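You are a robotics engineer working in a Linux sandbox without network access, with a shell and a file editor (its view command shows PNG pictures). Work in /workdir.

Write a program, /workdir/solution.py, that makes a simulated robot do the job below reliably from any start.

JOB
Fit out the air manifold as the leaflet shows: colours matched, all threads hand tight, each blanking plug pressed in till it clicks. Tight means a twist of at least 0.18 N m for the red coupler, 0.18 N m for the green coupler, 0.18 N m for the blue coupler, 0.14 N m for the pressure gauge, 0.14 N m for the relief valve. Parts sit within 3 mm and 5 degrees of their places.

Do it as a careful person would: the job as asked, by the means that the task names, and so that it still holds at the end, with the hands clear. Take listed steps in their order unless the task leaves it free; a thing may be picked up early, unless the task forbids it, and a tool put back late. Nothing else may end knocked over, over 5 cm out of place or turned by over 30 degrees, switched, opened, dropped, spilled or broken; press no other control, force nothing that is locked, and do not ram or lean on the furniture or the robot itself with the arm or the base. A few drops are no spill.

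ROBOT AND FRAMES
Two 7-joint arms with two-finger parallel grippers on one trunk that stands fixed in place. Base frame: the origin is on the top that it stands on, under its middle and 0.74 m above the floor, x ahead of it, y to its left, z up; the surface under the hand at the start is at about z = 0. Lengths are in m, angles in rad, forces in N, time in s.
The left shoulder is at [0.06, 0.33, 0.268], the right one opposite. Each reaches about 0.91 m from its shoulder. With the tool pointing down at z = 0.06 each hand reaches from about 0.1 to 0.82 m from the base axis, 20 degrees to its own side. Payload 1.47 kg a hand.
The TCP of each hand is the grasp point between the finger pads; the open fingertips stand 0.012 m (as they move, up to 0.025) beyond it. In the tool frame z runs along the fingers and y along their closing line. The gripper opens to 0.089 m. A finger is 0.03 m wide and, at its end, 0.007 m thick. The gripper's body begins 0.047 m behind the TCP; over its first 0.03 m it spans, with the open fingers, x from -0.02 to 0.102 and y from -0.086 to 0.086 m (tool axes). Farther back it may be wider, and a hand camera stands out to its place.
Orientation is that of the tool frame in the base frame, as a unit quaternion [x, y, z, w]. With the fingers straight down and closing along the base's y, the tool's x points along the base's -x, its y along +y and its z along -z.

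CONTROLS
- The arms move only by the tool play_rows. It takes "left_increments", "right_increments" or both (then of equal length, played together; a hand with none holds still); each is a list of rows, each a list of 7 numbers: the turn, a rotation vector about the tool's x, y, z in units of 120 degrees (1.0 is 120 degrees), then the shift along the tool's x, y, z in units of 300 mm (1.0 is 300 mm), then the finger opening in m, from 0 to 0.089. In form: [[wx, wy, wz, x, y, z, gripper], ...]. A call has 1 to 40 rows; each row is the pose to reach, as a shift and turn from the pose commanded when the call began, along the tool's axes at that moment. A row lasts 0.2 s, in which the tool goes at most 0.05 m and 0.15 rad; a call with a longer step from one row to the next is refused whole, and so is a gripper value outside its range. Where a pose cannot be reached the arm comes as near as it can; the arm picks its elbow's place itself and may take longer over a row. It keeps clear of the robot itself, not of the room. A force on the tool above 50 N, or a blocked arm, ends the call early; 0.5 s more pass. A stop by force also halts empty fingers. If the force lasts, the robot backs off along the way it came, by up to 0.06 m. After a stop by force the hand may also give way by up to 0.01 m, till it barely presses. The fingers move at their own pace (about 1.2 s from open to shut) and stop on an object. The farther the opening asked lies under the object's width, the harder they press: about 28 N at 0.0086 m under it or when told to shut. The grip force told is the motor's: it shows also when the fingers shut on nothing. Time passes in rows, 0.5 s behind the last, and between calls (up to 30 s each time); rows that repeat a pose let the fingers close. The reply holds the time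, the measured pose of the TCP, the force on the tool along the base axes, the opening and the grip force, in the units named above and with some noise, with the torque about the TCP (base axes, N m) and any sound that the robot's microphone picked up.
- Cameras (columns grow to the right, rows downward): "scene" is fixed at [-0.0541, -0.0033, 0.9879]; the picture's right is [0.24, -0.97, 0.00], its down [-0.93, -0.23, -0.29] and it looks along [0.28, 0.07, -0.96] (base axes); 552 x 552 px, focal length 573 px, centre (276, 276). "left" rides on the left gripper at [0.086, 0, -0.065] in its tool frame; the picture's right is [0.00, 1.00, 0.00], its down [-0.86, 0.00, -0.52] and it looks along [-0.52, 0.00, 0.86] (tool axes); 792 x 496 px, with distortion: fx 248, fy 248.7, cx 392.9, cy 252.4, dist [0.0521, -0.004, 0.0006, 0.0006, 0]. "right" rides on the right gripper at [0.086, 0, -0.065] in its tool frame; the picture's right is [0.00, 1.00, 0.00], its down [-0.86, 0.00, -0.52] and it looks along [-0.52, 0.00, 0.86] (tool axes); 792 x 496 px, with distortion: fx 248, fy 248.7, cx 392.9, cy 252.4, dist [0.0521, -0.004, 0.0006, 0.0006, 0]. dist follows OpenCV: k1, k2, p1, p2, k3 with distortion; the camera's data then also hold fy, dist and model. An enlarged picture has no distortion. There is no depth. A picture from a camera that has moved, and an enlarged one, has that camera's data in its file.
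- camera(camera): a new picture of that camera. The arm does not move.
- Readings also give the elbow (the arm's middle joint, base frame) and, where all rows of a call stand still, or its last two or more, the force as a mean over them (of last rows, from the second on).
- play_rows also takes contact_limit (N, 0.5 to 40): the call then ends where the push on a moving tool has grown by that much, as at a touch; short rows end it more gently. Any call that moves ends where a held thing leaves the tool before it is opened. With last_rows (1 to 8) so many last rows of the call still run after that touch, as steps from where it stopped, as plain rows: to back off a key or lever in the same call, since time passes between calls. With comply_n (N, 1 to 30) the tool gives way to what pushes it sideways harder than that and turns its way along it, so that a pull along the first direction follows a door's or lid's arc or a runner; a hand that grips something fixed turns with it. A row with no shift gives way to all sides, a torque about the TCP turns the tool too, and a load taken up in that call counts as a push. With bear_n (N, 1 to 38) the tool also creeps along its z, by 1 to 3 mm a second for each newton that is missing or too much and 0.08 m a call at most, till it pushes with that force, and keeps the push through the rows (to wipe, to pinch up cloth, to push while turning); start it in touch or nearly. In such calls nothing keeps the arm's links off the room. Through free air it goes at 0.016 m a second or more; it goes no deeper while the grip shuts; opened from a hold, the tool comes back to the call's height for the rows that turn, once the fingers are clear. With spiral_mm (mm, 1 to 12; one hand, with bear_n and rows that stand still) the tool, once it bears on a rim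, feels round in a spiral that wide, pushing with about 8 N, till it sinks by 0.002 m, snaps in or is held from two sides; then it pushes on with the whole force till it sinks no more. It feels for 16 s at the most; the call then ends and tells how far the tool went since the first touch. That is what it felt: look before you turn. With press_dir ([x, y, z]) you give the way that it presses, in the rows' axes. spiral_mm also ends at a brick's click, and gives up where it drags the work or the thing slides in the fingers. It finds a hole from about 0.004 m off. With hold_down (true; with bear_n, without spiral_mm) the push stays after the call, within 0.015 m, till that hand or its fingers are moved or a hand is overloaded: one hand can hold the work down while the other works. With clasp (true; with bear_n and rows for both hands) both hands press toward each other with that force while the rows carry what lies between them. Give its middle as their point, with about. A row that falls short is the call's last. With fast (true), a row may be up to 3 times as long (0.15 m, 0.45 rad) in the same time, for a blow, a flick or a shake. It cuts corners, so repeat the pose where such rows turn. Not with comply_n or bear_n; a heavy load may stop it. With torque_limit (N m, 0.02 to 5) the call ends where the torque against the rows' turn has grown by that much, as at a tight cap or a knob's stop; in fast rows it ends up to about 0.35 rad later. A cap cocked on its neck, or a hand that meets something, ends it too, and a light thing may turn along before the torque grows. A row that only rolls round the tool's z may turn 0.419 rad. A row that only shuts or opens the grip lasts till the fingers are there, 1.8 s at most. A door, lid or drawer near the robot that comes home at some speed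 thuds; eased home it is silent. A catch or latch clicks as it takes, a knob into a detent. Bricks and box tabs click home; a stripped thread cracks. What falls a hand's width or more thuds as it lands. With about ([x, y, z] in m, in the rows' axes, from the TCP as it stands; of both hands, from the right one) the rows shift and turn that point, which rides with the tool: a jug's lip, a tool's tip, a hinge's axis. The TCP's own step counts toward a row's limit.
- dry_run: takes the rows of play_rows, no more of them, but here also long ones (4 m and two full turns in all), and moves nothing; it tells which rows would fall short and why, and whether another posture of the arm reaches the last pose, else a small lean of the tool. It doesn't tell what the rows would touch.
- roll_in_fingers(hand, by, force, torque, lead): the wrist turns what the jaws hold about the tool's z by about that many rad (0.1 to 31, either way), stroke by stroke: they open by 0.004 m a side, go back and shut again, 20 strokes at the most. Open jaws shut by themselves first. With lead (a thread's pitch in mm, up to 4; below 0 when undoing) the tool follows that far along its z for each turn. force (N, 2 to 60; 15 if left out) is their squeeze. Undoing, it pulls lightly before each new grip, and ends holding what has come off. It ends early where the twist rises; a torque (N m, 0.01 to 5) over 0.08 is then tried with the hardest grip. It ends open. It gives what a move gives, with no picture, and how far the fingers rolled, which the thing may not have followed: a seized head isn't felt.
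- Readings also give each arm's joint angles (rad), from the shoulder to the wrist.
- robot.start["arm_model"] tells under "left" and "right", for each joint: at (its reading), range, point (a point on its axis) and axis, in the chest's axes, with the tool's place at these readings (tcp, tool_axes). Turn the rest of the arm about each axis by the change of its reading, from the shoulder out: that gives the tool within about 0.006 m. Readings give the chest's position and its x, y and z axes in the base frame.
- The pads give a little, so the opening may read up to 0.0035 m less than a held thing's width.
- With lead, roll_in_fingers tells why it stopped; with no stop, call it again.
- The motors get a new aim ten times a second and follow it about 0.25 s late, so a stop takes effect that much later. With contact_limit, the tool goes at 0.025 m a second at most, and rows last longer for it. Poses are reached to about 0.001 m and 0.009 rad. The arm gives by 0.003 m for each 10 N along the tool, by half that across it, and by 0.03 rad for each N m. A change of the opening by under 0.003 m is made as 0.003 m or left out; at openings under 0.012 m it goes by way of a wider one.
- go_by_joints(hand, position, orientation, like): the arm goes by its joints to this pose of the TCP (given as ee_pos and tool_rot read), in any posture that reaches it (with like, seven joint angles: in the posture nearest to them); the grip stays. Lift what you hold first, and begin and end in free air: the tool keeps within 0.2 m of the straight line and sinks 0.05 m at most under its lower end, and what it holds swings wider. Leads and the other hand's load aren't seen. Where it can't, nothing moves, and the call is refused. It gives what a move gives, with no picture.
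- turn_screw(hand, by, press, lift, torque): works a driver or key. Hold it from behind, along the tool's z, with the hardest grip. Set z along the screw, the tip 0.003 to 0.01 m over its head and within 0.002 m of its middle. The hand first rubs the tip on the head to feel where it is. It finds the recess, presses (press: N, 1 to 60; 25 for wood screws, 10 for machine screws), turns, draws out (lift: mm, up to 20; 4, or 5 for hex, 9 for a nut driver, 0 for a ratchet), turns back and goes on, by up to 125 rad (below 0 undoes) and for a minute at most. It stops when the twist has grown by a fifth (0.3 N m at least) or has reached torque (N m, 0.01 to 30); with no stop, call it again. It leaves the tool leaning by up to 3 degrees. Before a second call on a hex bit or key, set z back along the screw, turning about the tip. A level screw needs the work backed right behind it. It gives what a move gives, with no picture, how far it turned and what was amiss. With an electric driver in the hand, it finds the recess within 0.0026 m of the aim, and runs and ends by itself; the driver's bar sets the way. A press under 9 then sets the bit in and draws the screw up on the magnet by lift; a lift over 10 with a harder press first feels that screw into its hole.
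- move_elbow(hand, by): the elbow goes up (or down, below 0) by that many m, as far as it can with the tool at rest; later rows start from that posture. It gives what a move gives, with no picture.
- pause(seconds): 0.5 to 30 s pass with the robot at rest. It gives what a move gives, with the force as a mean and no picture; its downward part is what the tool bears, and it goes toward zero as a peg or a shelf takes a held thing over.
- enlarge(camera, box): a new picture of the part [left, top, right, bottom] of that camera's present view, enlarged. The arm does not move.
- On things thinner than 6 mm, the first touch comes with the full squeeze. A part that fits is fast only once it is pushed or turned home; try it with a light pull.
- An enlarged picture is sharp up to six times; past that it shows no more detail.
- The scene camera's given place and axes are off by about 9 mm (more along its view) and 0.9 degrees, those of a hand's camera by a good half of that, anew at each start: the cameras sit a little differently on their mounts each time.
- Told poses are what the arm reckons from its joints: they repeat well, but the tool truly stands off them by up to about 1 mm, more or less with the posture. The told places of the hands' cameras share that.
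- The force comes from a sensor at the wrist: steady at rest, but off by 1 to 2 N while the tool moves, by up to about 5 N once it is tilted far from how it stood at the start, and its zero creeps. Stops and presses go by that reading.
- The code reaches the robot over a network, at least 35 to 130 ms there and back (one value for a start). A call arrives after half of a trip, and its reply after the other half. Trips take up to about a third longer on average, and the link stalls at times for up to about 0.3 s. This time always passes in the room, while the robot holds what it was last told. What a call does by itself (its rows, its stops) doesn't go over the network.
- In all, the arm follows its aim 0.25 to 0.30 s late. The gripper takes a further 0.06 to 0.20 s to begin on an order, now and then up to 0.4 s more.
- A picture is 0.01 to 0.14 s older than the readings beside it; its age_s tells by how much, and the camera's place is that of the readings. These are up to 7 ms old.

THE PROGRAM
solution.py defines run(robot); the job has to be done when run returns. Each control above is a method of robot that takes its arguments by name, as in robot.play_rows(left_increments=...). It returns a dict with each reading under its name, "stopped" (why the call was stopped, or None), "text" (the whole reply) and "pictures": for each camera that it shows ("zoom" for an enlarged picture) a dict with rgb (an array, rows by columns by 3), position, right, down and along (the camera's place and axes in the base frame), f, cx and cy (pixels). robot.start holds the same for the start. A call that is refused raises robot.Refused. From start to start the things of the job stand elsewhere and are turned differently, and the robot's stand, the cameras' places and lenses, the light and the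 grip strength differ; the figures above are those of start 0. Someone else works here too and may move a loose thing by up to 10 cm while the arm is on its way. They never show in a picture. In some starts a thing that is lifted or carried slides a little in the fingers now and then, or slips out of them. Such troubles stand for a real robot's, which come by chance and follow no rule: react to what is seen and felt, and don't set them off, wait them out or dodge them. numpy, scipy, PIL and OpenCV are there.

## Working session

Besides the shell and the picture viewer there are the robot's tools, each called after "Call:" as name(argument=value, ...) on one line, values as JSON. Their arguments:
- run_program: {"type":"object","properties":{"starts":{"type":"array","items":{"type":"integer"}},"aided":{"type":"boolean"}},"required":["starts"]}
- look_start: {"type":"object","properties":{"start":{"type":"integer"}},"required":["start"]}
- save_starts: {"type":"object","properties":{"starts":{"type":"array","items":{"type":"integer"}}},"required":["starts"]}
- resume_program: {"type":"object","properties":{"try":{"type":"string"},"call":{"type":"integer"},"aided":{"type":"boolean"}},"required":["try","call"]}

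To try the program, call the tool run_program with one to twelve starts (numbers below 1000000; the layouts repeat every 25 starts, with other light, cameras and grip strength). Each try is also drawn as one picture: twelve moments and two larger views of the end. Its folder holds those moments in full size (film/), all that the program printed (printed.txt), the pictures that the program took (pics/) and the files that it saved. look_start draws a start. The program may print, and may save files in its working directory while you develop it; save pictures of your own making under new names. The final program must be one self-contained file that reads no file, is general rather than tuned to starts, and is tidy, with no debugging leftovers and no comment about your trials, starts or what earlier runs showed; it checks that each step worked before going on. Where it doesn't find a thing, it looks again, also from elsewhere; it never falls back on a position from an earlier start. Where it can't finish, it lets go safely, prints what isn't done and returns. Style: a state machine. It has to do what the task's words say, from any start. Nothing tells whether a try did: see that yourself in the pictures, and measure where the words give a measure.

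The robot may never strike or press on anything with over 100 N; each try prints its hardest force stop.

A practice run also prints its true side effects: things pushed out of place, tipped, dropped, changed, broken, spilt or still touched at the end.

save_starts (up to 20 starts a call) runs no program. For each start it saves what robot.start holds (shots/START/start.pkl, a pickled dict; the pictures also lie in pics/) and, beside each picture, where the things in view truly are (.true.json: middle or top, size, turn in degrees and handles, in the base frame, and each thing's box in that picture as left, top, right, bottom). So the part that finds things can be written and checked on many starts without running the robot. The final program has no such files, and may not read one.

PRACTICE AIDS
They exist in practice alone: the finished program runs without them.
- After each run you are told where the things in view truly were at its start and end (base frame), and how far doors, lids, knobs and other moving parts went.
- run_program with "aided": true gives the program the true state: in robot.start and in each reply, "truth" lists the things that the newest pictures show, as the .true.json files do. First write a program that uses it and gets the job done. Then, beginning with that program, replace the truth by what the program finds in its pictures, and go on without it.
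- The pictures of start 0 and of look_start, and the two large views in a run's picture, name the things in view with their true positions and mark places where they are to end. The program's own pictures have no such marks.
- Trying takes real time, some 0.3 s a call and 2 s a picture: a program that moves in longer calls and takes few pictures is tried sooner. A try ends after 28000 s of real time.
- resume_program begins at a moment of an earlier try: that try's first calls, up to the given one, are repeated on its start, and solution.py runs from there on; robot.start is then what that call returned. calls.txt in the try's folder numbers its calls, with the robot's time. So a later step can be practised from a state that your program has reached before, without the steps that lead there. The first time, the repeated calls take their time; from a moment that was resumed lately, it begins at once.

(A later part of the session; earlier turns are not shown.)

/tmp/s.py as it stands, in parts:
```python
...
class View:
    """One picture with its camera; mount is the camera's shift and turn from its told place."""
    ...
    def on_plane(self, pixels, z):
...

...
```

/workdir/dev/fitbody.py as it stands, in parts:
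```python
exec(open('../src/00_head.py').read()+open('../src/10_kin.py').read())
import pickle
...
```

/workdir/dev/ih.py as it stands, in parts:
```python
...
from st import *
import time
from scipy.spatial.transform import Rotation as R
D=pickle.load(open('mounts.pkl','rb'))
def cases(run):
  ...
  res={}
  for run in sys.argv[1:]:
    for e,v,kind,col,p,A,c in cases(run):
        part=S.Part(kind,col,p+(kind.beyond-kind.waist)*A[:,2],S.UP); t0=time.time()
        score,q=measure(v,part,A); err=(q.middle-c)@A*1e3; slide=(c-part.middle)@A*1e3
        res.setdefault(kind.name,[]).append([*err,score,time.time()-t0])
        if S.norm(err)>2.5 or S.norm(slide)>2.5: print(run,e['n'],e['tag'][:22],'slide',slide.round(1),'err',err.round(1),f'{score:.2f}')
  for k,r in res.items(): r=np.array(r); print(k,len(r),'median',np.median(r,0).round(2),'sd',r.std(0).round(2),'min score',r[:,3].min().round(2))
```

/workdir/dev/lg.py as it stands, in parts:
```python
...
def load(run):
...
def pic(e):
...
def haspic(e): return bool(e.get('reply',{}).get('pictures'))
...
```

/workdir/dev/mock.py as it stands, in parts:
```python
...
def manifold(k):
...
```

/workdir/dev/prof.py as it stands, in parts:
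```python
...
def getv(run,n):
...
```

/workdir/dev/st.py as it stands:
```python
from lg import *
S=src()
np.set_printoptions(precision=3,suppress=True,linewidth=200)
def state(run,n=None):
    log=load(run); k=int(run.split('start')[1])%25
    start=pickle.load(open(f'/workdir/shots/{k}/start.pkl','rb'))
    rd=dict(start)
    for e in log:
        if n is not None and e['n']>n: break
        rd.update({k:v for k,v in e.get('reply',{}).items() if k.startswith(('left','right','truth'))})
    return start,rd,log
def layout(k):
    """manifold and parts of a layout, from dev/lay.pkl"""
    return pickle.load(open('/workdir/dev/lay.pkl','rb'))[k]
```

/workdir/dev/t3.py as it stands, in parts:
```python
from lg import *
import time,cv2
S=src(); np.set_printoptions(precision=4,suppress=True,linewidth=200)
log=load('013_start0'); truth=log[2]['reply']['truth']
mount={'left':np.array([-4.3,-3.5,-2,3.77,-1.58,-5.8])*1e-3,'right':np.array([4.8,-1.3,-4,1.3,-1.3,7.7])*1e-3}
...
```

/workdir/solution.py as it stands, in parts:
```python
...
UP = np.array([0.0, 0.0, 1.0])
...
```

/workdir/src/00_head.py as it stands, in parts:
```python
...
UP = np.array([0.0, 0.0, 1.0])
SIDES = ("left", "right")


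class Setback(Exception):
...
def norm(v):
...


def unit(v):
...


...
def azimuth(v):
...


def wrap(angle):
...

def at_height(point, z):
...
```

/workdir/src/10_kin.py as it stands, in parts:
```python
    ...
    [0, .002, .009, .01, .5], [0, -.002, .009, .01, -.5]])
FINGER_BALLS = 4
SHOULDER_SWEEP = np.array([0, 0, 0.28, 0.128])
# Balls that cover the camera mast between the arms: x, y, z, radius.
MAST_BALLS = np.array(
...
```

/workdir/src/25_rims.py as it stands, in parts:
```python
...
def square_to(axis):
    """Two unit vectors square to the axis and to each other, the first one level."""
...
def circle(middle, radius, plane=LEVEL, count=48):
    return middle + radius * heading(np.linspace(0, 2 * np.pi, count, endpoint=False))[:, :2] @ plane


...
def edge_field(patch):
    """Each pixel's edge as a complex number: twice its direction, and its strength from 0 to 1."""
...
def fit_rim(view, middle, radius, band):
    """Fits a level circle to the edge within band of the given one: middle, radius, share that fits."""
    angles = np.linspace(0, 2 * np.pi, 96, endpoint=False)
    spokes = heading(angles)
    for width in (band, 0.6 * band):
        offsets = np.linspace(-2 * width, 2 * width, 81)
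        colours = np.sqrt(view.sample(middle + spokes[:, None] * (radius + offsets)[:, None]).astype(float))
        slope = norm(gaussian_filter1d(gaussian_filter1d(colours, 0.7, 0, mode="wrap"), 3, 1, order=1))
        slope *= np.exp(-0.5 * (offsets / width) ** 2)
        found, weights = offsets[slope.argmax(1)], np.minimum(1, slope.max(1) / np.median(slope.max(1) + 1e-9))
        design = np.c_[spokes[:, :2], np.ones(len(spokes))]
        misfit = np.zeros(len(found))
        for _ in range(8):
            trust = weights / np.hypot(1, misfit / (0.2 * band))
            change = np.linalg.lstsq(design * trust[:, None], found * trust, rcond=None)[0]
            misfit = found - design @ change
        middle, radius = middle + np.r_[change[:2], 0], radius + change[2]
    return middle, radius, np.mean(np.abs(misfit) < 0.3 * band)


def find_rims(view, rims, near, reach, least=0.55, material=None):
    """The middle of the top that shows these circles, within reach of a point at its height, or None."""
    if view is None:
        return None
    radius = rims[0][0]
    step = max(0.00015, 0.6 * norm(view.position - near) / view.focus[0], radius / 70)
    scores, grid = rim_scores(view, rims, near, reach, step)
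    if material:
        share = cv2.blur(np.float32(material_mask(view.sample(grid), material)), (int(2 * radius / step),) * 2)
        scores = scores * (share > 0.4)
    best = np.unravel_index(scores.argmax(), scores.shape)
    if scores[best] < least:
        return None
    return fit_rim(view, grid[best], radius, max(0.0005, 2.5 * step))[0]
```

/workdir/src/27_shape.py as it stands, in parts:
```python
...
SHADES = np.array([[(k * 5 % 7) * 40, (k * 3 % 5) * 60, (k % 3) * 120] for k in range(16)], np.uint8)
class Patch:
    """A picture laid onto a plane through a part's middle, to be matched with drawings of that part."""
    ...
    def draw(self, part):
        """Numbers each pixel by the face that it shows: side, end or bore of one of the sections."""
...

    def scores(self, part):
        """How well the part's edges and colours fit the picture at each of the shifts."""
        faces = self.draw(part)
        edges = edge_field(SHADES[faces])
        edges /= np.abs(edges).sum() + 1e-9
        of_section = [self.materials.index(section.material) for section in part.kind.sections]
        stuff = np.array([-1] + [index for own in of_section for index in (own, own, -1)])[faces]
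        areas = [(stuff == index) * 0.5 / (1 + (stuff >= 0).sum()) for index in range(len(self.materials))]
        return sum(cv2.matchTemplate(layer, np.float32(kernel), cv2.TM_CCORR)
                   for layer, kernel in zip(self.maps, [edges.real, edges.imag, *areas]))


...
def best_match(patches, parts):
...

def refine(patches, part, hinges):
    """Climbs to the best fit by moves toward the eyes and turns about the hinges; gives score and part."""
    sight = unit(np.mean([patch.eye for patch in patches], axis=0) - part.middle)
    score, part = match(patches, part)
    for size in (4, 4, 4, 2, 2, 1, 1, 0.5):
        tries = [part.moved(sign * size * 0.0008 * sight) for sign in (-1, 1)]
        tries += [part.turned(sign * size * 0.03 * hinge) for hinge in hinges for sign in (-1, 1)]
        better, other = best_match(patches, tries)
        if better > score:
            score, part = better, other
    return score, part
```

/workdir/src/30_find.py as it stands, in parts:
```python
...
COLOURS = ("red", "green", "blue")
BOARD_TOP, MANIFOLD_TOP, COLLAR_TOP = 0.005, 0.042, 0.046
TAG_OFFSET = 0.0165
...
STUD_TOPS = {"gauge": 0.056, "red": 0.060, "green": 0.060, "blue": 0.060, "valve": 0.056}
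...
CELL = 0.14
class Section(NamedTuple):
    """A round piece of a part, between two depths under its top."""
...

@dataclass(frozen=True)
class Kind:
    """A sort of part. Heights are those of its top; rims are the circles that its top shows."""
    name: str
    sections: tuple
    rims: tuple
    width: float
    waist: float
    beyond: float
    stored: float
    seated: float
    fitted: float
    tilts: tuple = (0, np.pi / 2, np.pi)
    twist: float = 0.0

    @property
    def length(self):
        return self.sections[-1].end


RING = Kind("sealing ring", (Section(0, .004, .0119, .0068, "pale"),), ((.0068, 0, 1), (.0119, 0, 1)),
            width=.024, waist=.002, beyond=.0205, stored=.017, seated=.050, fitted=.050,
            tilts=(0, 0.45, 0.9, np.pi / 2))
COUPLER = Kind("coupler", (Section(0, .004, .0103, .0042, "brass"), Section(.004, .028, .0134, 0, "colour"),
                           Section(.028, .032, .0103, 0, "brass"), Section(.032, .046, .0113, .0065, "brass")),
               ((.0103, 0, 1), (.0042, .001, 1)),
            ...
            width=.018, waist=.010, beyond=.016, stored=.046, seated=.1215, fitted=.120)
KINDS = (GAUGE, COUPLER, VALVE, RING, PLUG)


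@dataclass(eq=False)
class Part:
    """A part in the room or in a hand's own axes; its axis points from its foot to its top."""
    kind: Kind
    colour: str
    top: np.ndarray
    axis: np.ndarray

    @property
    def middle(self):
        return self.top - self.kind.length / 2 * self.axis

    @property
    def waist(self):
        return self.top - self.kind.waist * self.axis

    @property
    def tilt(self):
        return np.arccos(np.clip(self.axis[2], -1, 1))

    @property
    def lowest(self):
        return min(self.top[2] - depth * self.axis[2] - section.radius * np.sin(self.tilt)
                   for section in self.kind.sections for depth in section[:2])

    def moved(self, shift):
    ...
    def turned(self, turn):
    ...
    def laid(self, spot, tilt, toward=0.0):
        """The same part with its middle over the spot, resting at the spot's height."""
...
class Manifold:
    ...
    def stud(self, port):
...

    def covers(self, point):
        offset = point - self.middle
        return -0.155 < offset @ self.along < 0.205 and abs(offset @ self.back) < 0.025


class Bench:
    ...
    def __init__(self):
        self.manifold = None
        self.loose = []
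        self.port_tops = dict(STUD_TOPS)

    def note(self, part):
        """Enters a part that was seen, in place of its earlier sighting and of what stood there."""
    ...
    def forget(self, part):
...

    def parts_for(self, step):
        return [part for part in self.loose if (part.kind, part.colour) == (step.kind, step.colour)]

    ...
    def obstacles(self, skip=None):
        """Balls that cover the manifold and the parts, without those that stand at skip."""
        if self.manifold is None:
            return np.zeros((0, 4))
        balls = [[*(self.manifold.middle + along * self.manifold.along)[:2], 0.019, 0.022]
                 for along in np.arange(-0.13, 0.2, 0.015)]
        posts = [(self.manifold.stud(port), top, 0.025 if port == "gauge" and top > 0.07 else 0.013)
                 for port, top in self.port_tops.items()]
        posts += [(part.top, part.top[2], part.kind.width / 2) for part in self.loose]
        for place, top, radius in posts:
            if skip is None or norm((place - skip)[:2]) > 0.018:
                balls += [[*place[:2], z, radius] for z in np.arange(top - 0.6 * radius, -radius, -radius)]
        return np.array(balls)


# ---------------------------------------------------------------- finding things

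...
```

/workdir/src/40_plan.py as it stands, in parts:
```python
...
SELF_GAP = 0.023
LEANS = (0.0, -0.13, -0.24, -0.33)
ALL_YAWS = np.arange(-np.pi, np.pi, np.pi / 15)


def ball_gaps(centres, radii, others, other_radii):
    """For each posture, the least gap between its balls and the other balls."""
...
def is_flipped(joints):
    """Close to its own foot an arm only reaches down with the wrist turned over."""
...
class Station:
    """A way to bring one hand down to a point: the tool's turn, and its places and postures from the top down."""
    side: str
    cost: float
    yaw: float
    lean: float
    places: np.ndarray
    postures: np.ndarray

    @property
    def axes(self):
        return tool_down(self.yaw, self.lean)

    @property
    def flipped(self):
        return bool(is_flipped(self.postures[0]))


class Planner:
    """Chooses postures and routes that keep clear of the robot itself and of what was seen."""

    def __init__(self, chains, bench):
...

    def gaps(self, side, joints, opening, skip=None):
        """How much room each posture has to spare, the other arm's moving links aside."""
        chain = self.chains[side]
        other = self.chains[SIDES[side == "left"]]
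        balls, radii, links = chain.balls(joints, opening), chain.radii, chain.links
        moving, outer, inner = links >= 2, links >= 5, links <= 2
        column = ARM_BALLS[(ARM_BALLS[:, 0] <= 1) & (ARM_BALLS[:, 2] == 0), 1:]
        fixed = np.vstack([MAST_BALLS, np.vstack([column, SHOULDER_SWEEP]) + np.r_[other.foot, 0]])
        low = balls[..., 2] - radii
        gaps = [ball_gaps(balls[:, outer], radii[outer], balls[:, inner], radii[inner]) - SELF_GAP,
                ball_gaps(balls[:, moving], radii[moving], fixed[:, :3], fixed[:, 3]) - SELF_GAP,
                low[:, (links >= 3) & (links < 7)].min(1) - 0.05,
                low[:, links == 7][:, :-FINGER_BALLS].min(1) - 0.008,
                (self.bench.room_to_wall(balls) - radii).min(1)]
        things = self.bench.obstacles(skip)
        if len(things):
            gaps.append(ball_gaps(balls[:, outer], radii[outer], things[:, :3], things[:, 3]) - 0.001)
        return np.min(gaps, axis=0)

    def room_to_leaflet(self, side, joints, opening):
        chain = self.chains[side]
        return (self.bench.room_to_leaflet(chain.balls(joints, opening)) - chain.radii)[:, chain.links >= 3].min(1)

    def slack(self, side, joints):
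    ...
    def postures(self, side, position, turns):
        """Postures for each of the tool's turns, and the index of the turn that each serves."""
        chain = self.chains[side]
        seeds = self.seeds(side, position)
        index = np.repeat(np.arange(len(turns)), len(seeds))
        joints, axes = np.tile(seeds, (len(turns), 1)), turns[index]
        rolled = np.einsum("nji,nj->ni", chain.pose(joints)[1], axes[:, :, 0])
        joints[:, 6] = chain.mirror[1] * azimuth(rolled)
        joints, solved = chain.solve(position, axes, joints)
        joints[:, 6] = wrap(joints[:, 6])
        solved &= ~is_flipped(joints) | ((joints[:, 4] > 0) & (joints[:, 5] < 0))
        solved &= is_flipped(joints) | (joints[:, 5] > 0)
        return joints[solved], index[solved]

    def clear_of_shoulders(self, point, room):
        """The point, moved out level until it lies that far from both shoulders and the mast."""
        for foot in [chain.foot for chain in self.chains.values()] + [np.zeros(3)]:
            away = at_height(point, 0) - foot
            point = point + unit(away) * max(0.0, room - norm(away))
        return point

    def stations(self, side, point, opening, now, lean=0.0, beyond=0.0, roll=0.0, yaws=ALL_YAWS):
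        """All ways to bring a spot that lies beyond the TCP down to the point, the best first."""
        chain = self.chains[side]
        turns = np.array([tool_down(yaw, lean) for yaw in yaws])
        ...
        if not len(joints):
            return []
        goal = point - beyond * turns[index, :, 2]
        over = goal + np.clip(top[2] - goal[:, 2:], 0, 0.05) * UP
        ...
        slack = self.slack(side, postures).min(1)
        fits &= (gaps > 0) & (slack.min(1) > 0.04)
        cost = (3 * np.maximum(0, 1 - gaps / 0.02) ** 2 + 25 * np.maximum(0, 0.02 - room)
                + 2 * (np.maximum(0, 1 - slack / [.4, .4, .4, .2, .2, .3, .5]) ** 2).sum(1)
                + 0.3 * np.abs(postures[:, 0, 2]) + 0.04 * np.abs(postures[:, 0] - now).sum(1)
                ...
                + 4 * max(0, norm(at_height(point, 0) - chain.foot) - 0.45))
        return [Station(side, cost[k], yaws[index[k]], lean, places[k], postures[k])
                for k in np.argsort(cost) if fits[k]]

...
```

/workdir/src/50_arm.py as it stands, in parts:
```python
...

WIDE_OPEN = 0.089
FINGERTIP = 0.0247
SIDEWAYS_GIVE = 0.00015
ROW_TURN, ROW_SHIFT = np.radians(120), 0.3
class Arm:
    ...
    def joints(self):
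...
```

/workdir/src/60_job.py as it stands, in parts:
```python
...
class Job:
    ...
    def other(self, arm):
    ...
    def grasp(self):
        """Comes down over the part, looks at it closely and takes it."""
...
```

```bash
cd /workdir && python3 - <<'E'
p='src/30_find.py'; s=open(p).read()
a=s.index('RING = Kind('); b=s.index('KINDS = (')
s=s[:a]+'''def profile(*pieces):
    """Sections from the top down, each given by length, radius and bore in mm, and its material."""
    ends = np.cumsum([piece[0] for piece in pieces]) / 1000
    return tuple(Section(end - length / 1000, end, radius / 1000, bore / 1000, material)
                 for end, (length, radius, bore, material) in zip(ends, pieces))


RING = Kind("sealing ring", profile((4, 11.7, 7, "pale")), rims=((.0068, 0, 1), (.0119, 0, 1)),
            width=.024, waist=.002, beyond=.0205, stored=.017, seated=.050, fitted=.050,
            tilts=(0, 0.45, 0.9, np.pi / 2))
COUPLER = Kind("coupler", profile((5, 10, 5, "brass"), (22.5, 13.5, 0, "colour"), (4.5, 10.3, 0, "brass"),
                                  (14, 11.6, 6.5, "brass")), rims=((.0103, 0, 1), (.0042, .001, 1)),
               width=.027, waist=.016, beyond=.008, stored=.051, seated=.1005, fitted=.096, twist=0.28)
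GAUGE = Kind("pressure gauge", profile((5, 24.8, 22, "pale"), (13.5, 24.8, 0, "black"), (19.5, 10.5, 6.5, "brass")),
             rims=((.0214, -.001, 1), (.0248, 0, 1)), tilts=(0, 0.98, np.pi / 2, np.pi),
             width=.050, waist=.009, beyond=.010, stored=.043, seated=.0885, fitted=.084, twist=0.23)
VALVE = Kind("relief valve", profile((1.2, 6.3, 0, "brass"), (6, 8, 0, "brass"), (4.3, 4, 0, "pale"),
                                     (23, 11.1, 0, "brass"), (13.5, 11.6, 6.5, "brass")),
             rims=((.008, .001, 1), (.0066, 0, 1)),
             width=.024, waist=.026, beyond=.016, stored=.053, seated=.0985, fitted=.094, twist=0.23)
PLUG = Kind("blanking plug", profile((2, 6.7, 0, "colour"), (18, 8.6, 0, "colour"), (4, 7.5, 0, "pale"),
                                     (15, 3.7, 0, "pale")), rims=((.0086, .001, 1), (.0068, 0, 1)),
            width=.018, waist=.010, beyond=.016, stored=.046, seated=.1215, fitted=.120)
'''+s[b:]
open(p,'w').write(s)
p='src/25_rims.py'; s=open(p).read()
s=s.replace('''    radius = rims[0][0]
''','''    radius, depth, _ = rims[0]
''').replace('''    return fit_rim(view, grid[best], radius, max(0.0005, 2.5 * step))[0]''','''    return fit_rim(view, grid[best] - depth * UP, radius, max(0.0005, 2.5 * step)) + depth * UP''')
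s=s.replace('''    """Fits a level circle to the edge within band of the given one: middle, radius, share that fits."""''','''    """The middle of the level circle that fits the edge within band of the given one."""''').replace('''    return middle, radius, np.mean(np.abs(misfit) < 0.3 * band)''','''    return middle''')
open(p,'w').write(s)
s=open('dev/ih.py').read()
s=s.replace("if S.norm(err)>2.5 or S.norm(slide)>2.5: print","if S.norm(err)>4.5 and e['tag'][0]=='c': print").replace("  for run in sys.argv[1:]:\n    for e,v,kind,col,p,A,c in cases(run):\n","  for run in [r for r in D if D[r] and r[:3]!='024']:\n    for e,v,kind,col,p,A,c in cases(run):\n        if not any(a in kind.name for a in sys.argv[1:]) or e['tag'][0]!='c': continue\n")
s=s.replace("import time\n","import time,cv2\ncv2.setNumThreads(1)\n")
open('dev/ih.py','w').write(s)
E
cd dev; OMP_NUM_THREADS=1 python3 ih.py ring valve gauge &  OMP_NUM_THREADS=1 python3 ih.py coupler plug > /tmp/b.txt; wait; cat /tmp/b.txt
```

```text
sealing ring 40 median [-0.15  0.27 -0.27  0.89  1.22] sd [0.83 0.68 0.69 0.1  0.15] min score 0.61
pressure gauge 8 median [-0.44 -0.22 -1.06  1.05  1.66] sd [0.35 0.47 0.33 0.05 0.18] min score 0.99
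relief valve 6 median [-1.08  0.13  0.01  0.8   1.45] sd [0.93 0.42 0.48 0.02 0.2 ] min score 0.79
coupler 35 median [-0.8   0.14  0.21  0.93  1.5 ] sd [0.58 0.67 0.36 0.06 0.18] min score 0.8
blanking plug 17 median [-0.58 -0.13 -0.14  0.62  1.38] sd [0.79 0.75 0.41 0.1  0.21] min score 0.41
```

```bash
cd /workdir/dev; cat > ff.py <<'E'
from st import *
import cv2,time
cv2.setNumThreads(1)
D=pickle.load(open('mounts.pkl','rb'))
def any_way(views,part,spot,reach,step):
    found=[]
    for tilt in part.kind.tilts:
        poses=[part.laid(spot,tilt,az) for az in (np.arange(30)*np.pi/15 if np.sin(tilt)>.01 else [0.])]
        found.append(S.best_match([S.Patch(v,poses[0],reach,step) for v in views],poses))
    return max(found,key=lambda f:f[0])
if __name__=='__main__':
  out=[]
  for run in sys.argv[1:]:
    log=load(run); t0=time.time(); n=0
    for e in log:
        if e['tag']!='tiles' or not haspic(e): continue
        v=S.View(pic(e),D[run][e['kw']['camera']]); cell=v.on_plane(v.size/2,0.03)
        for kind,col in [(S.RING,None),(S.GAUGE,None),(S.VALVE,None)]+[(k,c) for k in (S.COUPLER,S.PLUG) for c in S.COLOURS]:
            part=S.Part(kind,col,cell,S.UP); n+=1
            s1,p=any_way([v],part,S.at_height(cell,0.003),0.075,0.0008); s2,p=any_way([v],part,S.at_height(p.middle,0.003),0.012,0.0008)
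            ts=[t for t in e['reply']['truth'] if kind.name in t['name'] and (col or '') in t['name']]
            inside=[t for t in ts if np.abs(t['centre']-cell)[:2].max()<0.07]; hit=[t for t in ts if S.norm((t['centre']-p.middle)[:2])<0.015]
            out.append((run,e['n'],kind.name,col,s1,s2,bool(hit),[t['tilt'] for t in inside],p.middle,p.tilt,[t['name'] for t in e['reply']['truth'] if S.norm((t['centre']-p.middle)[:2])<0.025]))
    print(run,(time.time()-t0)/n)
  pickle.dump(out,open(f'/tmp/ff_{sys.argv[1]}.pkl','wb'))
E
OMP_NUM_THREADS=1 python3 ff.py 024_start25 &  OMP_NUM_THREADS=1 python3 ff.py 024_start35; wait;  OMP_NUM_THREADS=1 timeout 250 python3 ff.py 024_start29; cat > ff2.py <<'E'
from st import *
out=[r for f in glob.glob('/tmp/ff_*.pkl') for r in pickle.load(open(f,'rb'))]
for k in S.KINDS:
    rs=[r for r in out if r[2]==k.name]
    print(k.name,'hits',np.round(sorted(r[5] for r in rs if r[6]),2))
    print('   false',[(round(float(r[5]),2),r[10][:1]) for r in sorted(rs,key=lambda r:-r[5]) if not r[6]][:6])
    print('   missed',[(r[0][-2:],r[1],r[3],r[7],round(float(r[5]),2)) for r in rs if r[7] and not r[6]])
E
python3 ff2.py
```

```text
024_start35 1.0722412994369068
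024_start25 1.0945909405932015
024_start29 1.0018051543844089
pressure gauge hits [1.08 1.13 1.24 1.26]
   false [(0.78, []), (0.77, []), (0.77, []), (0.72, ['blue blanking plug']), (0.72, ['red coupler']), (0.7, [])]
   missed []
coupler hits [0.57 0.91 0.91 0.95 0.95 0.96 0.97 0.98 0.99 1.   1.02 1.05 1.16]
   false [(0.97, ['red coupler']), (0.97, ['red coupler']), (0.93, ['green coupler']), (0.93, ['green coupler']), (0.93, ['green coupler']), (0.93, ['green coupler'])]
   missed []
relief valve hits [0.47 0.89 1.05 1.08 1.09 1.16]
   false [(1.02, ['red coupler']), (1.0, ['green coupler']), (0.99, ['green coupler']), (0.99, ['pressure gauge']), (0.94, ['pressure gauge']), (0.9, ['blue coupler'])]
   missed []
sealing ring hits [1.07 1.24 1.26 1.27 1.29 1.31 1.33 1.34 1.34 1.39 1.39 1.41]
   false [(1.42, ['blue coupler']), (1.1, []), (1.09, []), (1.09, []), (1.09, []), (1.08, [])]
   missed [('35', 268, None, [43], 1.42)]
blanking plug hits [0.85 0.88 0.93 0.94 0.94 0.95 0.97 0.97 0.98 0.98 1.   1.01 1.02 1.22 1.25 1.29 1.36]
   false [(0.96, ['blue coupler']), (0.96, ['blue coupler']), (0.95, ['blue coupler']), (0.93, ['sealing ring']), (0.93, ['sealing ring']), (0.93, ['sealing ring'])]
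   missed []
```

```bash
cd /workdir && python3 - <<'E'
p='src/27_shape.py'; s=open(p).read()
a=s.index('    def scores(self, part):'); b=s.index('def refine(')
s=s[:a]+'''    def compare(self, part):
        """At each of the shifts: how well the part's edges fit, and the share of it that has its colours."""
        faces = self.draw(part)
        edges = edge_field(SHADES[faces])
        edges /= np.abs(edges).sum() + 1e-9
        of_section = [self.materials.index(section.material) for section in part.kind.sections]
        stuff = np.array([-1] + [index for own in of_section for index in (own, own, -1)])[faces]
        areas = [(stuff == index) / (1 + (stuff >= 0).sum()) for index in range(len(self.materials))]
        sums = [cv2.matchTemplate(layer, np.float32(kernel), cv2.TM_CCORR)
                for layer, kernel in zip(self.maps, [edges.real, edges.imag, *areas])]
        return sum(sums[:2]), sum(sums[2:])


class Match(NamedTuple):
    score: float
    share: float
    part: "Part"

    @property
    def is_good(self):
        return self.score > 0.75 and self.share > 0.55


def best_of(matches):
    return max(matches, key=lambda match: match.score)


def match(patches, part, allowed=True):
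    """The part at the allowed shift at which it fits all patches best."""
    edges, shares = np.mean([patch.compare(part) for patch in patches], axis=0)
    scores = (edges + 0.5 * shares) * allowed
    best = np.unravel_index(scores.argmax(), scores.shape)
    return Match(scores[best], shares[best], part.moved(patches[0].shifts[best]))


def refine(patches, part, hinges=()):
    """Climbs to the best fit by moves toward the eyes and turns about the hinges."""
    sight = unit(np.mean([patch.eye for patch in patches], axis=0) - part.middle)
    best = match(patches, part)
    for size in (4, 4, 4, 2, 2, 1, 1, 0.5):
        tries = [best.part.moved(sign * size * 0.0008 * sight) for sign in (-1, 1)]
        tries += [best.part.turned(sign * size * 0.03 * hinge) for hinge in hinges for sign in (-1, 1)]
        best = best_of([best] + [match(patches, other) for other in tries])
    return best
'''
open(p,'w').write(s)

p='src/30_find.py'; s=open(p).read()
s=s.replace('BOARD_TOP, MANIFOLD_TOP, COLLAR_TOP = 0.005, 0.042, 0.046','BOARD_TOP, PEG_TOP, MANIFOLD_TOP = 0.005, 0.022, 0.042')
s=s.replace('''    """A sort of part. Heights are those of its top; rims are the circles that its top shows."""''','''    """A sort of part.

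    rims are the circles that its top shows. It is gripped at its waist, which lies that far under its top,
    is that wide and is held that far beyond the TCP. stored, seated and fitted are heights of its top:
    on its board, set on its port, and fast. tilts are those at which it may come to rest.
    """''')
s=s.replace('''    axis: np.ndarray

    @property
    def middle''','''    axis: np.ndarray
    measured: bool = False

    @property
    def middle''')
s=s.replace('''    @property
    def lowest(self):''','''    @property
    def is_upright(self):
        return self.tilt < 0.12

    @property
    def is_stored(self):
        return self.is_upright and abs(self.top[2] - self.kind.stored) < 0.0025

    @property
    def lowest(self):''')
a=s.index('@dataclass(eq=False)\nclass Step'); b=s.index('@dataclass\nclass Manifold')
s=s[:a]+'''@dataclass(eq=False)
class Step:
    """One part to be fitted to one port."""
    kind: Kind
    port: str
    fast: bool = False
    done: bool = False

    @property
    def colour(self):
        return self.port if self.kind in (COUPLER, PLUG) else None

    @property
    def mouth(self):
        """The height at which the part's foot meets its stud or coupler."""
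        return COUPLER.fitted if self.kind is PLUG else STUD_TOPS[self.port]

    def part_at(self, top):
        return Part(self.kind, self.colour, top, UP)

    def __str__(self):
        return f"{self.kind.name} on the {self.port} port"


'''+s[b:]
s=s.replace('''    def covers(self, point):
        offset = point - self.middle
        return -0.155 < offset @ self.along < 0.205 and abs(offset @ self.back) < 0.025''','''    def spot(self, along, depth):
        return self.middle + along * self.along + depth * self.back

    def covers(self, point, margin=0.0):
        offset = point - self.middle
        return abs(offset @ self.along - 0.025) < 0.18 + margin and abs(offset @ self.back) < 0.025 + margin''')
s=s.replace('''        self.loose = []
        self.port_tops''','''        self.loose = []
        self.pegs = []
        self.port_tops''')
s=s.replace('''    def parts_for(self, step):''','''    def renew(self, cell, parts):
        """Enters the upright parts seen in a cell, in place of those that were known there."""
        self.loose = [old for old in self.loose if old.measured or np.abs(old.top - cell)[:2].max() > 0.45 * CELL]
        for part in parts:
            known = any(old.measured and norm((old.top - part.top)[:2]) < 0.025 for old in self.loose)
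            if not known and not self.manifold.covers(part.top):
                self.note(part)

    def take(self, part):
        self.forget(part)
        if part.is_stored:
            self.pegs.append((part.top, PEG_TOP, 0.011 if part.kind is PLUG else 0.006))

    def parts_for(self, step):''')
a=s.index('        posts += [(part.top, part.top[2], part.kind.width / 2)'); b=s.index('# ---------------------------------------------------------------- finding things')
s=s[:a]+'''        posts += [(part.waist, max(part.top[2], 2 * part.middle[2] - part.lowest), part.kind.width / 2)
                  for part in self.loose]
        for place, top, radius in posts + self.pegs:
            if skip is None or norm((place - skip)[:2]) > 0.01:
                balls += [[*place[:2], z, radius] for z in np.arange(top - 0.8 * radius, -radius, -radius)]
        return np.array(balls)


'''+s[b:]
s=s.rstrip('\n')+'''


def match_any_way(views, part, spot, reach, taken=()):
    """The best fit of the part at rest in any way within reach of the spot, away from the places taken."""
    matches = []
    for tilt in part.kind.tilts:
        poses = [part.laid(spot, tilt, toward) for toward in (ALL_YAWS if np.sin(tilt) > 0.01 else [0.0])]
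        patches = [Patch(view, poses[0], reach, 0.0008) for view in views]
        allowed = np.all([norm((spot + patches[0].shifts - place)[..., :2]) > 0.014 for place in taken], axis=0)
        matches += [match(patches, pose, allowed) for pose in poses]
    return best_of(matches)


def find_stray(view, part, spot, taken):
    """The part as it lies in the cell round the spot and at the spot's height."""
    rough = match_any_way([view], part, spot, 0.54 * CELL, taken)
    return match_any_way([view], part, at_height(rough.part.middle, spot[2]), 0.012, taken)


def measure(views, part, heights, taken):
    """The pose of the part near its given place from two close pictures, or None if it is not there."""
    rough = best_of(match_any_way(views, part, at_height(part.middle, height), 0.025, taken) for height in heights)
    patches = [Patch(view, rough.part, 0.004, 0.0003) for view in views]
    fine = refine(patches, rough.part, square_to(rough.part.axis))
    if not fine.is_good:
        return None
    found = fine.part
    if found.kind is RING and found.axis[2] < 0:
        found = found.turned(np.pi * square_to(found.axis)[0])
    rest = min(0, np.pi / 2, np.pi, key=lambda tilt: abs(tilt - found.tilt))
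    if abs(rest - found.tilt) < 0.1:
        found = found.turned((found.tilt - rest) * square_to(found.axis)[0])
    return replace(found, measured=True)


def measure_held(view, part, closing):
    """Where a part lies between the fingers, which close along this direction; it may have slid."""
    sight = unit(view.position - part.middle)
    plane = np.array([closing, np.cross(sight, closing)])
    patches = [Patch(view, part, 0.011, 0.0003, plane)]
    allowed = np.abs(patches[0].shifts @ closing) < 0.002
    rough = best_of(match(patches, part.moved(shift * sight), allowed) for shift in np.arange(-0.012, 0.0121, 0.002))
    return refine([Patch(view, rough.part, 0.0015, 0.0002, plane)], rough.part)
'''
open(p,'w').write(s)
p='src/00_head.py'; s=open(p).read()
s=s.replace('SIDES = ("left", "right")\n','SIDES = ("left", "right")\nALL_YAWS = np.arange(-np.pi, np.pi, np.pi / 15)\n')
open(p,'w').write(s)
p='src/40_plan.py'; s=open(p).read()
s=s.replace('ALL_YAWS = np.arange(-np.pi, np.pi, np.pi / 15)\n','')
open(p,'w').write(s)
E
cd dev; cat > ff3.py <<'E'
from prof import *
import time
cv2.setNumThreads(1)
D=pickle.load(open('mounts.pkl','rb')); M0=S.Match.is_good; last=[]
S.Match.is_good=property(lambda m:(last.append(m),True)[1])
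for run in sys.argv[1:]:
    log=load(run); es=[e for e in log if e['tag'].startswith('close') and haspic(e)]
    for a,b in zip(es[::2],es[1::2]):
        vs=[S.View(pic(e),D[run][e['kw']['camera']]) for e in (a,b)]; t=getv(run,a['n'])[1]; c=np.array(t['centre'])
        kind=[k for k in S.KINDS if k.name in t['name']][0]; col=next((x for x in S.COLOURS if x in t['name']),None); t0=time.time()
        f=S.measure(vs,S.Part(kind,col,c+[.005,-.004,0],S.UP),[0.003],[]); m=last[-1]; dt=time.time()-t0
        riv={S.COUPLER:(S.VALVE,None),S.VALVE:(S.COUPLER,'red'),S.PLUG:(S.COUPLER,col),S.GAUGE:(S.RING,None),S.RING:(S.PLUG,'blue')}[kind]
        if kind is S.COUPLER and col!='red': riv=(S.PLUG,col)
        S.measure(vs,S.Part(*riv,c,S.UP),[0.003],[]); r=last[-1]
        print(t['name'][:12].ljust(12),f"{t['tilt']:3} {np.degrees(f.tilt):3.0f} s {m.score:.2f} {m.share:.2f} rival {r.score:.2f} {r.share:.2f}",((f.middle-c)*1e3).round().astype(int),f'low {f.lowest*1e3:.1f}',flush=True)
print(dt)
E
OMP_NUM_THREADS=1 python3 ff3.py 024_start25 024_start29 > /tmp/a.txt & OMP_NUM_THREADS=1 python3 ff3.py 024_start35 > /tmp/b.txt; wait; cat /tmp/a.txt /tmp/b.txt | sort -k2
```

```text
3.4541945457458496
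3.738734483718872
green blanki   0   0 s 1.06 0.96 rival 0.31 0.34 [ 1  1 -1] low -0.1
green blanki  90  90 s 0.97 0.84 rival 0.34 0.28 [ 0 -1  0] low 5.3
green blanki  90  90 s 1.01 0.86 rival 0.37 0.32 [ 0 -1 -1] low -0.2
blue blankin  90  90 s 0.99 0.86 rival 0.39 0.29 [ 0 -1  1] low 1.1
blue blankin  90  90 s 0.99 0.88 rival 0.41 0.32 [0 2 1] low 6.1
blue blankin  90  90 s 1.05 0.85 rival 0.41 0.30 [-1 -1  0] low -0.1
red blanking   0   0 s 1.17 0.97 rival 0.24 0.12 [-1  1  0] low 0.7
red blanking  90  90 s 0.95 0.87 rival 0.56 0.56 [ 0  0 -2] low -1.2
red blanking  90  90 s 0.98 0.90 rival 0.31 0.38 [0 0 0] low 0.7
green couple  90  90 s 1.08 0.95 rival 0.67 0.95 [-1  0  0] low 0.3
green couple  90  90 s 1.10 0.96 rival 0.70 0.98 [ 0 -1 -1] low -0.8
green couple 180 180 s 1.06 0.87 rival 0.43 0.02 [0 0 0] low -0.2
red coupler    0   0 s 1.11 0.84 rival 0.73 0.46 [-1  0  0] low 5.3
blue coupler   0   0 s 1.07 0.72 rival 0.57 0.29 [ 0 -1  0] low 5.3
red coupler   90  90 s 1.01 0.95 rival 0.56 0.46 [ 1  0 -1] low -0.1
red coupler   90  90 s 1.06 0.95 rival 0.57 0.45 [0 1 0] low 0.3
blue coupler  90  90 s 1.05 0.95 rival 0.69 0.93 [0 1 0] low 5.3
blue coupler  90  90 s 1.08 0.94 rival 0.73 0.96 [ 1 -1  0] low 5.3
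pressure gau  56  54 s 1.21 0.90 rival 0.84 0.81 [2 0 1] low 1.1
pressure gau 180 180 s 1.15 0.90 rival 0.66 0.96 [ 1  0 -2] low -1.6
sealing ring   0   0 s 1.29 0.93 rival 0.39 0.22 [1 2 0] low -0.2
sealing ring   0   0 s 1.37 0.98 rival 0.38 0.10 [0 0 0] low 5.3
sealing ring   0   0 s 1.37 0.98 rival 0.65 0.59 [0 0 0] low -0.1
sealing ring   0  23 s 1.27 0.94 rival 0.68 0.66 [1 1 0] low 8.5
sealing ring  24  24 s 1.26 0.89 rival 0.64 0.35 [0 0 2] low 6.0
sealing ring  43  45 s 1.20 0.77 rival 0.63 0.30 [ 0 -2  1] low 5.3
sealing ring  90  90 s 0.93 0.64 rival 0.36 0.29 [0 0 0] low 5.7
sealing ring 164  13 s 1.31 0.94 rival 0.47 0.23 [1 0 0] low 0.5
sealing ring 180   0 s 1.39 0.98 rival 0.72 0.56 [0 0 1] low 1.1
relief valve   0   0 s 1.13 0.96 rival 0.77 0.58 [1 2 0] low 4.5
relief valve  91  90 s 1.06 0.92 rival 0.48 0.41 [ 1 -1  0] low 0.3
relief valve  91  90 s 1.14 0.95 rival 0.66 0.71 [ 0  1 -1] low -0.8
```

```bash
cd /workdir && python3 - <<'E'
p='src/27_shape.py'; s=open(p).read()
s=s.replace('self.score > 0.75 and','self.score > 0.8 and'); open(p,'w').write(s)

p='src/10_kin.py'; s=open(p).read()
s=s.replace('FINGER_BALLS = 4\n','''FINGER_BALLS = 4
WIDE_OPEN, FINGERTIP, FINGER_HALF_WIDTH = 0.089, 0.0247, 0.015
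''')
open(p,'w').write(s)
p='src/50_arm.py'; s=open(p).read()
s=s.replace('WIDE_OPEN = 0.089\nFINGERTIP = 0.0247\n','')
open(p,'w').write(s)

p='src/40_plan.py'; s=open(p).read()
s=s.replace('LEANS = (0.0, -0.13, -0.24, -0.33)\n','')
s=s.replace('''    def gaps(self, side, joints, opening, skip=None):
        """How much room each posture has to spare, the other arm's moving links aside."""''','''    def gaps(self, side, joints, opening, skip=None):
        """How much room each posture has to spare, the fingers and the other arm's moving links aside."""''')
s=s.replace('''        balls, radii, links = chain.balls(joints, opening), chain.radii, chain.links
''','''        balls = chain.balls(joints, opening)[:, :-FINGER_BALLS]
        radii, links = chain.radii[:-FINGER_BALLS], chain.links[:-FINGER_BALLS]
''')
s=s.replace('low[:, links == 7][:, :-FINGER_BALLS].min(1) - 0.008','low[:, links == 7].min(1) - 0.008')
s=s.replace('''    def room_to_leaflet(self, side''','''    def finger_gaps(self, places, turns, opening, skip):
        """How much room the open fingers have at each of these poses."""
        balls = np.array([[x, side * (opening / 2 + radius), z, radius] for side, x, (z, radius)
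                          in product((-1, 1), (-.01, 0, .01), ((.02, .005), (.008, .006), (-.01, .01)))])
        things = self.bench.obstacles(skip)
        if not len(things):
            return np.ones(len(places))
        centres = places[:, None] + np.einsum("nij,kj->nki", turns, balls[:, :3])
        return ball_gaps(centres, balls[:, 3], things[:, :3], things[:, 3])

    def room_to_leaflet(self, side''')
s=s.replace('''        solved &= is_flipped(joints) | (joints[:, 5] > 0)
''','''        solved &= is_flipped(joints) | (joints[:, 5] > 0) | (axes[:, 2, 2] > -0.8)
''')
s=s.replace('''    def stations(self, side, point, opening, now, lean=0.0, beyond=0.0, roll=0.0, yaws=ALL_YAWS):
        """All ways to bring a spot that lies beyond the TCP down to the point, the best first."""''','''    def stations(self, side, point, opening, now, lean=0.0, hold=np.zeros(3), roll=0.0, yaws=ALL_YAWS):
        """All ways to bring the spot hold, given in the tool's axes, down to the point; the best first."""''')
s=s.replace('goal = point - beyond * turns[index, :, 2]','goal = point - turns[index] @ hold')
s=s.replace('''        fits &= (gaps > 0) & (slack.min(1) > 0.04)
''','''        fits &= (gaps > 0) & (slack.min(1) > 0.04) & (np.abs(postures[..., 5]).min(1) > 0.2)
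        pinch = np.maximum(0, 0.001 - self.finger_gaps(goal, turns[index], opening, point))
''')
s=s.replace('''+ 25 * np.maximum(0, 0.02 - room)
''','''+ 25 * np.maximum(0, 0.02 - room) + 3000 * pinch
''')
s=s.replace('''    postures: np.ndarray

    @property
    def axes''','''    postures: np.ndarray
    room: float

    @property
    def axes''')
s=s.replace('''places[k], postures[k])''','''places[k], postures[k], room[k])''')
s=s.replace('''        return bool(is_flipped(self.postures[0]))
''','''        return bool(is_flipped(self.postures[0]))

    def is_like(self, other):
        return (self.side == other.side and abs(self.lean - other.lean) < 0.2 and abs(wrap(self.yaw - other.yaw)) < 0.5
                and norm(self.places[-1] - other.places[-1]) < 0.03)
''')
s=s.replace('''        """The point, moved out level until it lies that far from both shoulders and the mast."""
''','''        """The point, moved out level until it lies ahead of both shoulders and the mast, and that far from them."""
        point = np.maximum(point, [0.1, -np.inf, -np.inf])
''')
open(p,'w').write(s)
E
cat > src/45_transfer.py <<'E'


# ---------------------------------------------------------------- choosing how to take a part and where to

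UPRIGHT_LEANS = (0.0, -0.13, -0.24, -0.33)
FALLEN_LEANS = (0.0, -0.25, -0.4, -0.52, 0.4, 1.05, 1.17)
LEAST_LEAN, MOST_LEAN = -0.56, 1.25
REST_SPOTS = ((0, 0.075), (0, 0.11), (-0.07, 0.09), (0.07, 0.09))


class Grasp(NamedTuple):
    """The tool's lean and possible yaws, how far the part then tilts toward the camera, and its width."""
    lean: float
    yaws: np.ndarray
    tilt: float
    width: float


@dataclass
class Transfer:
    """Takes a part to its port, or to a rest on the table from which it can be taken better."""
    cost: float
    part: Part
    width: float
    opening: float
    pick: Station
    place: Station
    to_port: bool


def grasps(part):
    kind = part.kind
    if part.is_upright:
        return [Grasp(lean, ALL_YAWS, 0.0, kind.width) for lean in UPRIGHT_LEANS]
    toward = azimuth(part.axis)
    ways = [Grasp(lean, [toward + turn] if np.sin(part.tilt) > 0.1 else ALL_YAWS, sign * part.tilt, kind.width)
            for lean in FALLEN_LEANS for sign, turn in ((1, 0), (-1, np.pi))]
    if kind is not RING and abs(part.axis[2]) < 0.1:
        ways.append(Grasp(0.0, [toward - np.pi / 2, toward + np.pi / 2], part.tilt, kind.length))
    return ways


def support_of(part):
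    """The height of what the fingertips would meet beside the part."""
    if part.is_stored:
        return PEG_TOP if part.kind is PLUG else BOARD_TOP
    return part.lowest


def fingertip_depth(spots, lean):
    """How far the lowest fingertip corner lies under spots between the pads."""
    return (FINGER_HALF_WIDTH * abs(np.sin(lean)) + spots[..., 0] * np.sin(lean)
            + (FINGERTIP - spots[..., 2]) * np.cos(lean))


def choose_hold(kind, *limits):
    """The spot between the pads, nearest the usual one, that keeps the fingertips within each (lean, depth)."""
    spots = np.array([[x, 0, z] for x, z in product(np.arange(-20, 21) / 2000, np.arange(16, 49) / 2000)])
    for lean, depth in limits:
        spots = spots[fingertip_depth(spots, lean) <= depth - 0.0009]
    return min(spots, key=lambda spot: norm((spot - [0, 0, kind.beyond]) / [0.015, 1, 0.008]), default=None)


class Chooser:
    """Finds the cheapest transfer for a step; stations at which something went wrong cost more."""

    def __init__(self, planner, arms, step, spurned):
        self.planner, self.arms, self.step, self.spurned = planner, arms, step, spurned
        self.bench = planner.bench

    def best(self, part):
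        plans = [plan for grasp in grasps(part) for plan in self.to_port(part, grasp)]
        for toll, progress in ((30, True), (60, False)):
            if all(plan.cost > toll for plan in plans):
                plans += [replace(plan, cost=plan.cost + toll) for grasp in grasps(part)
                          for plan in self.to_rest(part, grasp, progress)]
        return min(plans, key=lambda plan: plan.cost, default=None)

    def to_port(self, part, grasp):
        kind, step = part.kind, self.step
        if grasp.width != kind.width:
            return []
        lean = grasp.lean + grasp.tilt
        goal = at_height(self.bench.manifold.stud(step.port), kind.seated - kind.waist)
        entered = max(kind.seated, step.mouth - 0.008 + kind.length) - kind.waist
        floor = step.mouth if kind is PLUG else MANIFOLD_TOP
        return self.transfers(part, grasp, [goal], lean, entered - floor, roll=0.5 if kind.twist and not lean else 0)

    def to_rest(self, part, grasp, progress):
        """Transfers that set the part down more upright than it lay or, without progress, just elsewhere."""
        if progress and (part.is_upright or grasp.width != part.kind.width):
            return []
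        tilt = np.sign(grasp.tilt) * np.pi / 2 * (part.tilt > 2.2) if progress else grasp.tilt
        height = part.laid(np.zeros(3), abs(tilt)).waist[2]
        goals = [at_height(goal, height) for goal in self.free_rests(part)]
        plans = self.transfers(part, grasp, goals, grasp.lean + grasp.tilt - tilt, height)
        return [replace(plan, to_port=False) for plan in plans]

    def free_rests(self, part):
        spots = [self.bench.manifold.spot(*spot) for spot in REST_SPOTS]
        return [spot for spot in spots
                if all(other is part or norm((other.top - spot)[:2]) > 0.06 for other in self.bench.loose)]

    def transfers(self, part, grasp, goals, lean, depth, roll=0.0):
        hold = choose_hold(part.kind, (grasp.lean, part.waist[2] - support_of(part)), (lean, depth))
        if hold is None or not LEAST_LEAN < lean < MOST_LEAN:
            return []
        spot = part.waist if grasp.width == part.kind.width else part.middle
        opening = grasp.width + (0.012 if part.measured else 0.018)
        plans = []
        for side, arm in self.arms.items():
            picks = self.planner.stations(side, spot, opening, arm.joints, grasp.lean, hold, yaws=grasp.yaws)
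            if not part.is_stored:
                least_room = min(0, self.bench.room_to_leaflet(spot) - 0.035)
                picks = [replace(pick, cost=pick.cost + 600 * max(0, least_room - pick.room)) for pick in picks]
            places = [place for goal in (goals if picks else ()) for place
                      in self.planner.stations(side, goal, opening, arm.joints, lean, hold, roll)]
            picks, places = self.weighed(picks), self.weighed(places)
            plans += [Transfer(pick.cost + place.cost + 0.1 * norm(pick.postures[0] - place.postures[0]),
                               part, grasp.width, opening, pick, place, True)
                      for pick, place in product(picks, places) if pick.flipped == place.flipped]
        return sorted(plans, key=lambda plan: plan.cost)[:1]

    def weighed(self, stations):
        stations = [replace(station, cost=station.cost + 15 * sum(map(station.is_like, self.spurned)))
                    for station in stations]
        stations.sort(key=lambda station: station.cost)
        return [station for flipped in (False, True)
                for station in [station for station in stations if station.flipped == flipped][:40]]
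E
cd dev; python3 calls.py 022_start0 'grasp|seat' | grep -A1 ' 1r ' | grep -o 'w [0-9.]*' | tr '\n' ' '; python3 calls.py 023_start7 190-196 x; python3 calls.py 022_start0 'tighten red'
```

```text
w 42.1 w 42.1 w 23.8 w 23.8 w 35.5 w 35.5 w 42.1 w 35.5 w 23.0 w 23.0 w 35.5 w 35.5 w 41.7 w 41.7 w 23.0 w 23.0 w 35.5 w 44.5 w 44.5 w 26.9 w 26.9 w 39.4 w 39.4 w 44.9 w 44.9 w 26.1 w 26.1 w 39.4 w 44.5 w 44.5 w 26.1 w 26.1 w 39.4 w 39.4 w 68.3 w 68.3 w 49.9 w 49.9 w 61.6 w 39.4 w 42.1 w 39.4 w 22.6 w 22.6 w 35.5 w 34.7 w 34.7 w 17.9 w 17.9 w 29.6 w 0.0 w 36.3 w 36.3 w 17.5 w 17.5 w 29.6 w 35.9 w 35.9 w 17.9 w 17.9 w 29.6 190 grasp green  r play_r  1r [0 0 0] -> [ 350.6 -413.9   42.8] F [0.3 0.  0.4] w 26.5 t 313.6 
191 enlarge grasp green coupler
192 grasp green  r play_r  7r [ -0.   0. -20.] -> [ 350.2 -414.    62.8] F [ 0.1  0.2 -1.1] w 26.5 t 315.8 
193 grasp green  r play_r  9r [  -0.    0. -132.] -> [ 350.1 -413.4  190. ] F [-0.1  0.1  0.1] w 16.4 t 317.7 stopped in row 7 (right hand): the held thing left the tool
194 recover gree r pause {'seconds': 2}  -> [ 350.1 -413.4  190. ] F [-0.1  0.   0. ] w 16.4 t 320.3 
195 camera recover green coupler
196 camera recover green coupler
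173 tighten red  l play_r  3r [-0.7 -0.8 -1.1] -> [195.3  81.8  92.5] F [-0.3 -0.4 -0.2] w 39.4 t 223.0 
174 tighten red  l roll_i {'by': 31, 'lead': 1.337, 'torque': 0.28}  -> [195.6  80.7  89.4] F [-0.1 -0.3  0.2] w 39.4 t 298.9 fingers rolled: 19.129 | strokes: 8
175 tighten red  l roll_i {'by': 31, 'lead': 1.337, 'torque': 0.28}  -> [195.4  80.6  89.6] F [-0.2 -0.3  0.1] w 39.4 t 319.6 fingers rolled: 0.017 | strokes: 2 | stopped: the twist at the wrist rose to the torque asked for
```

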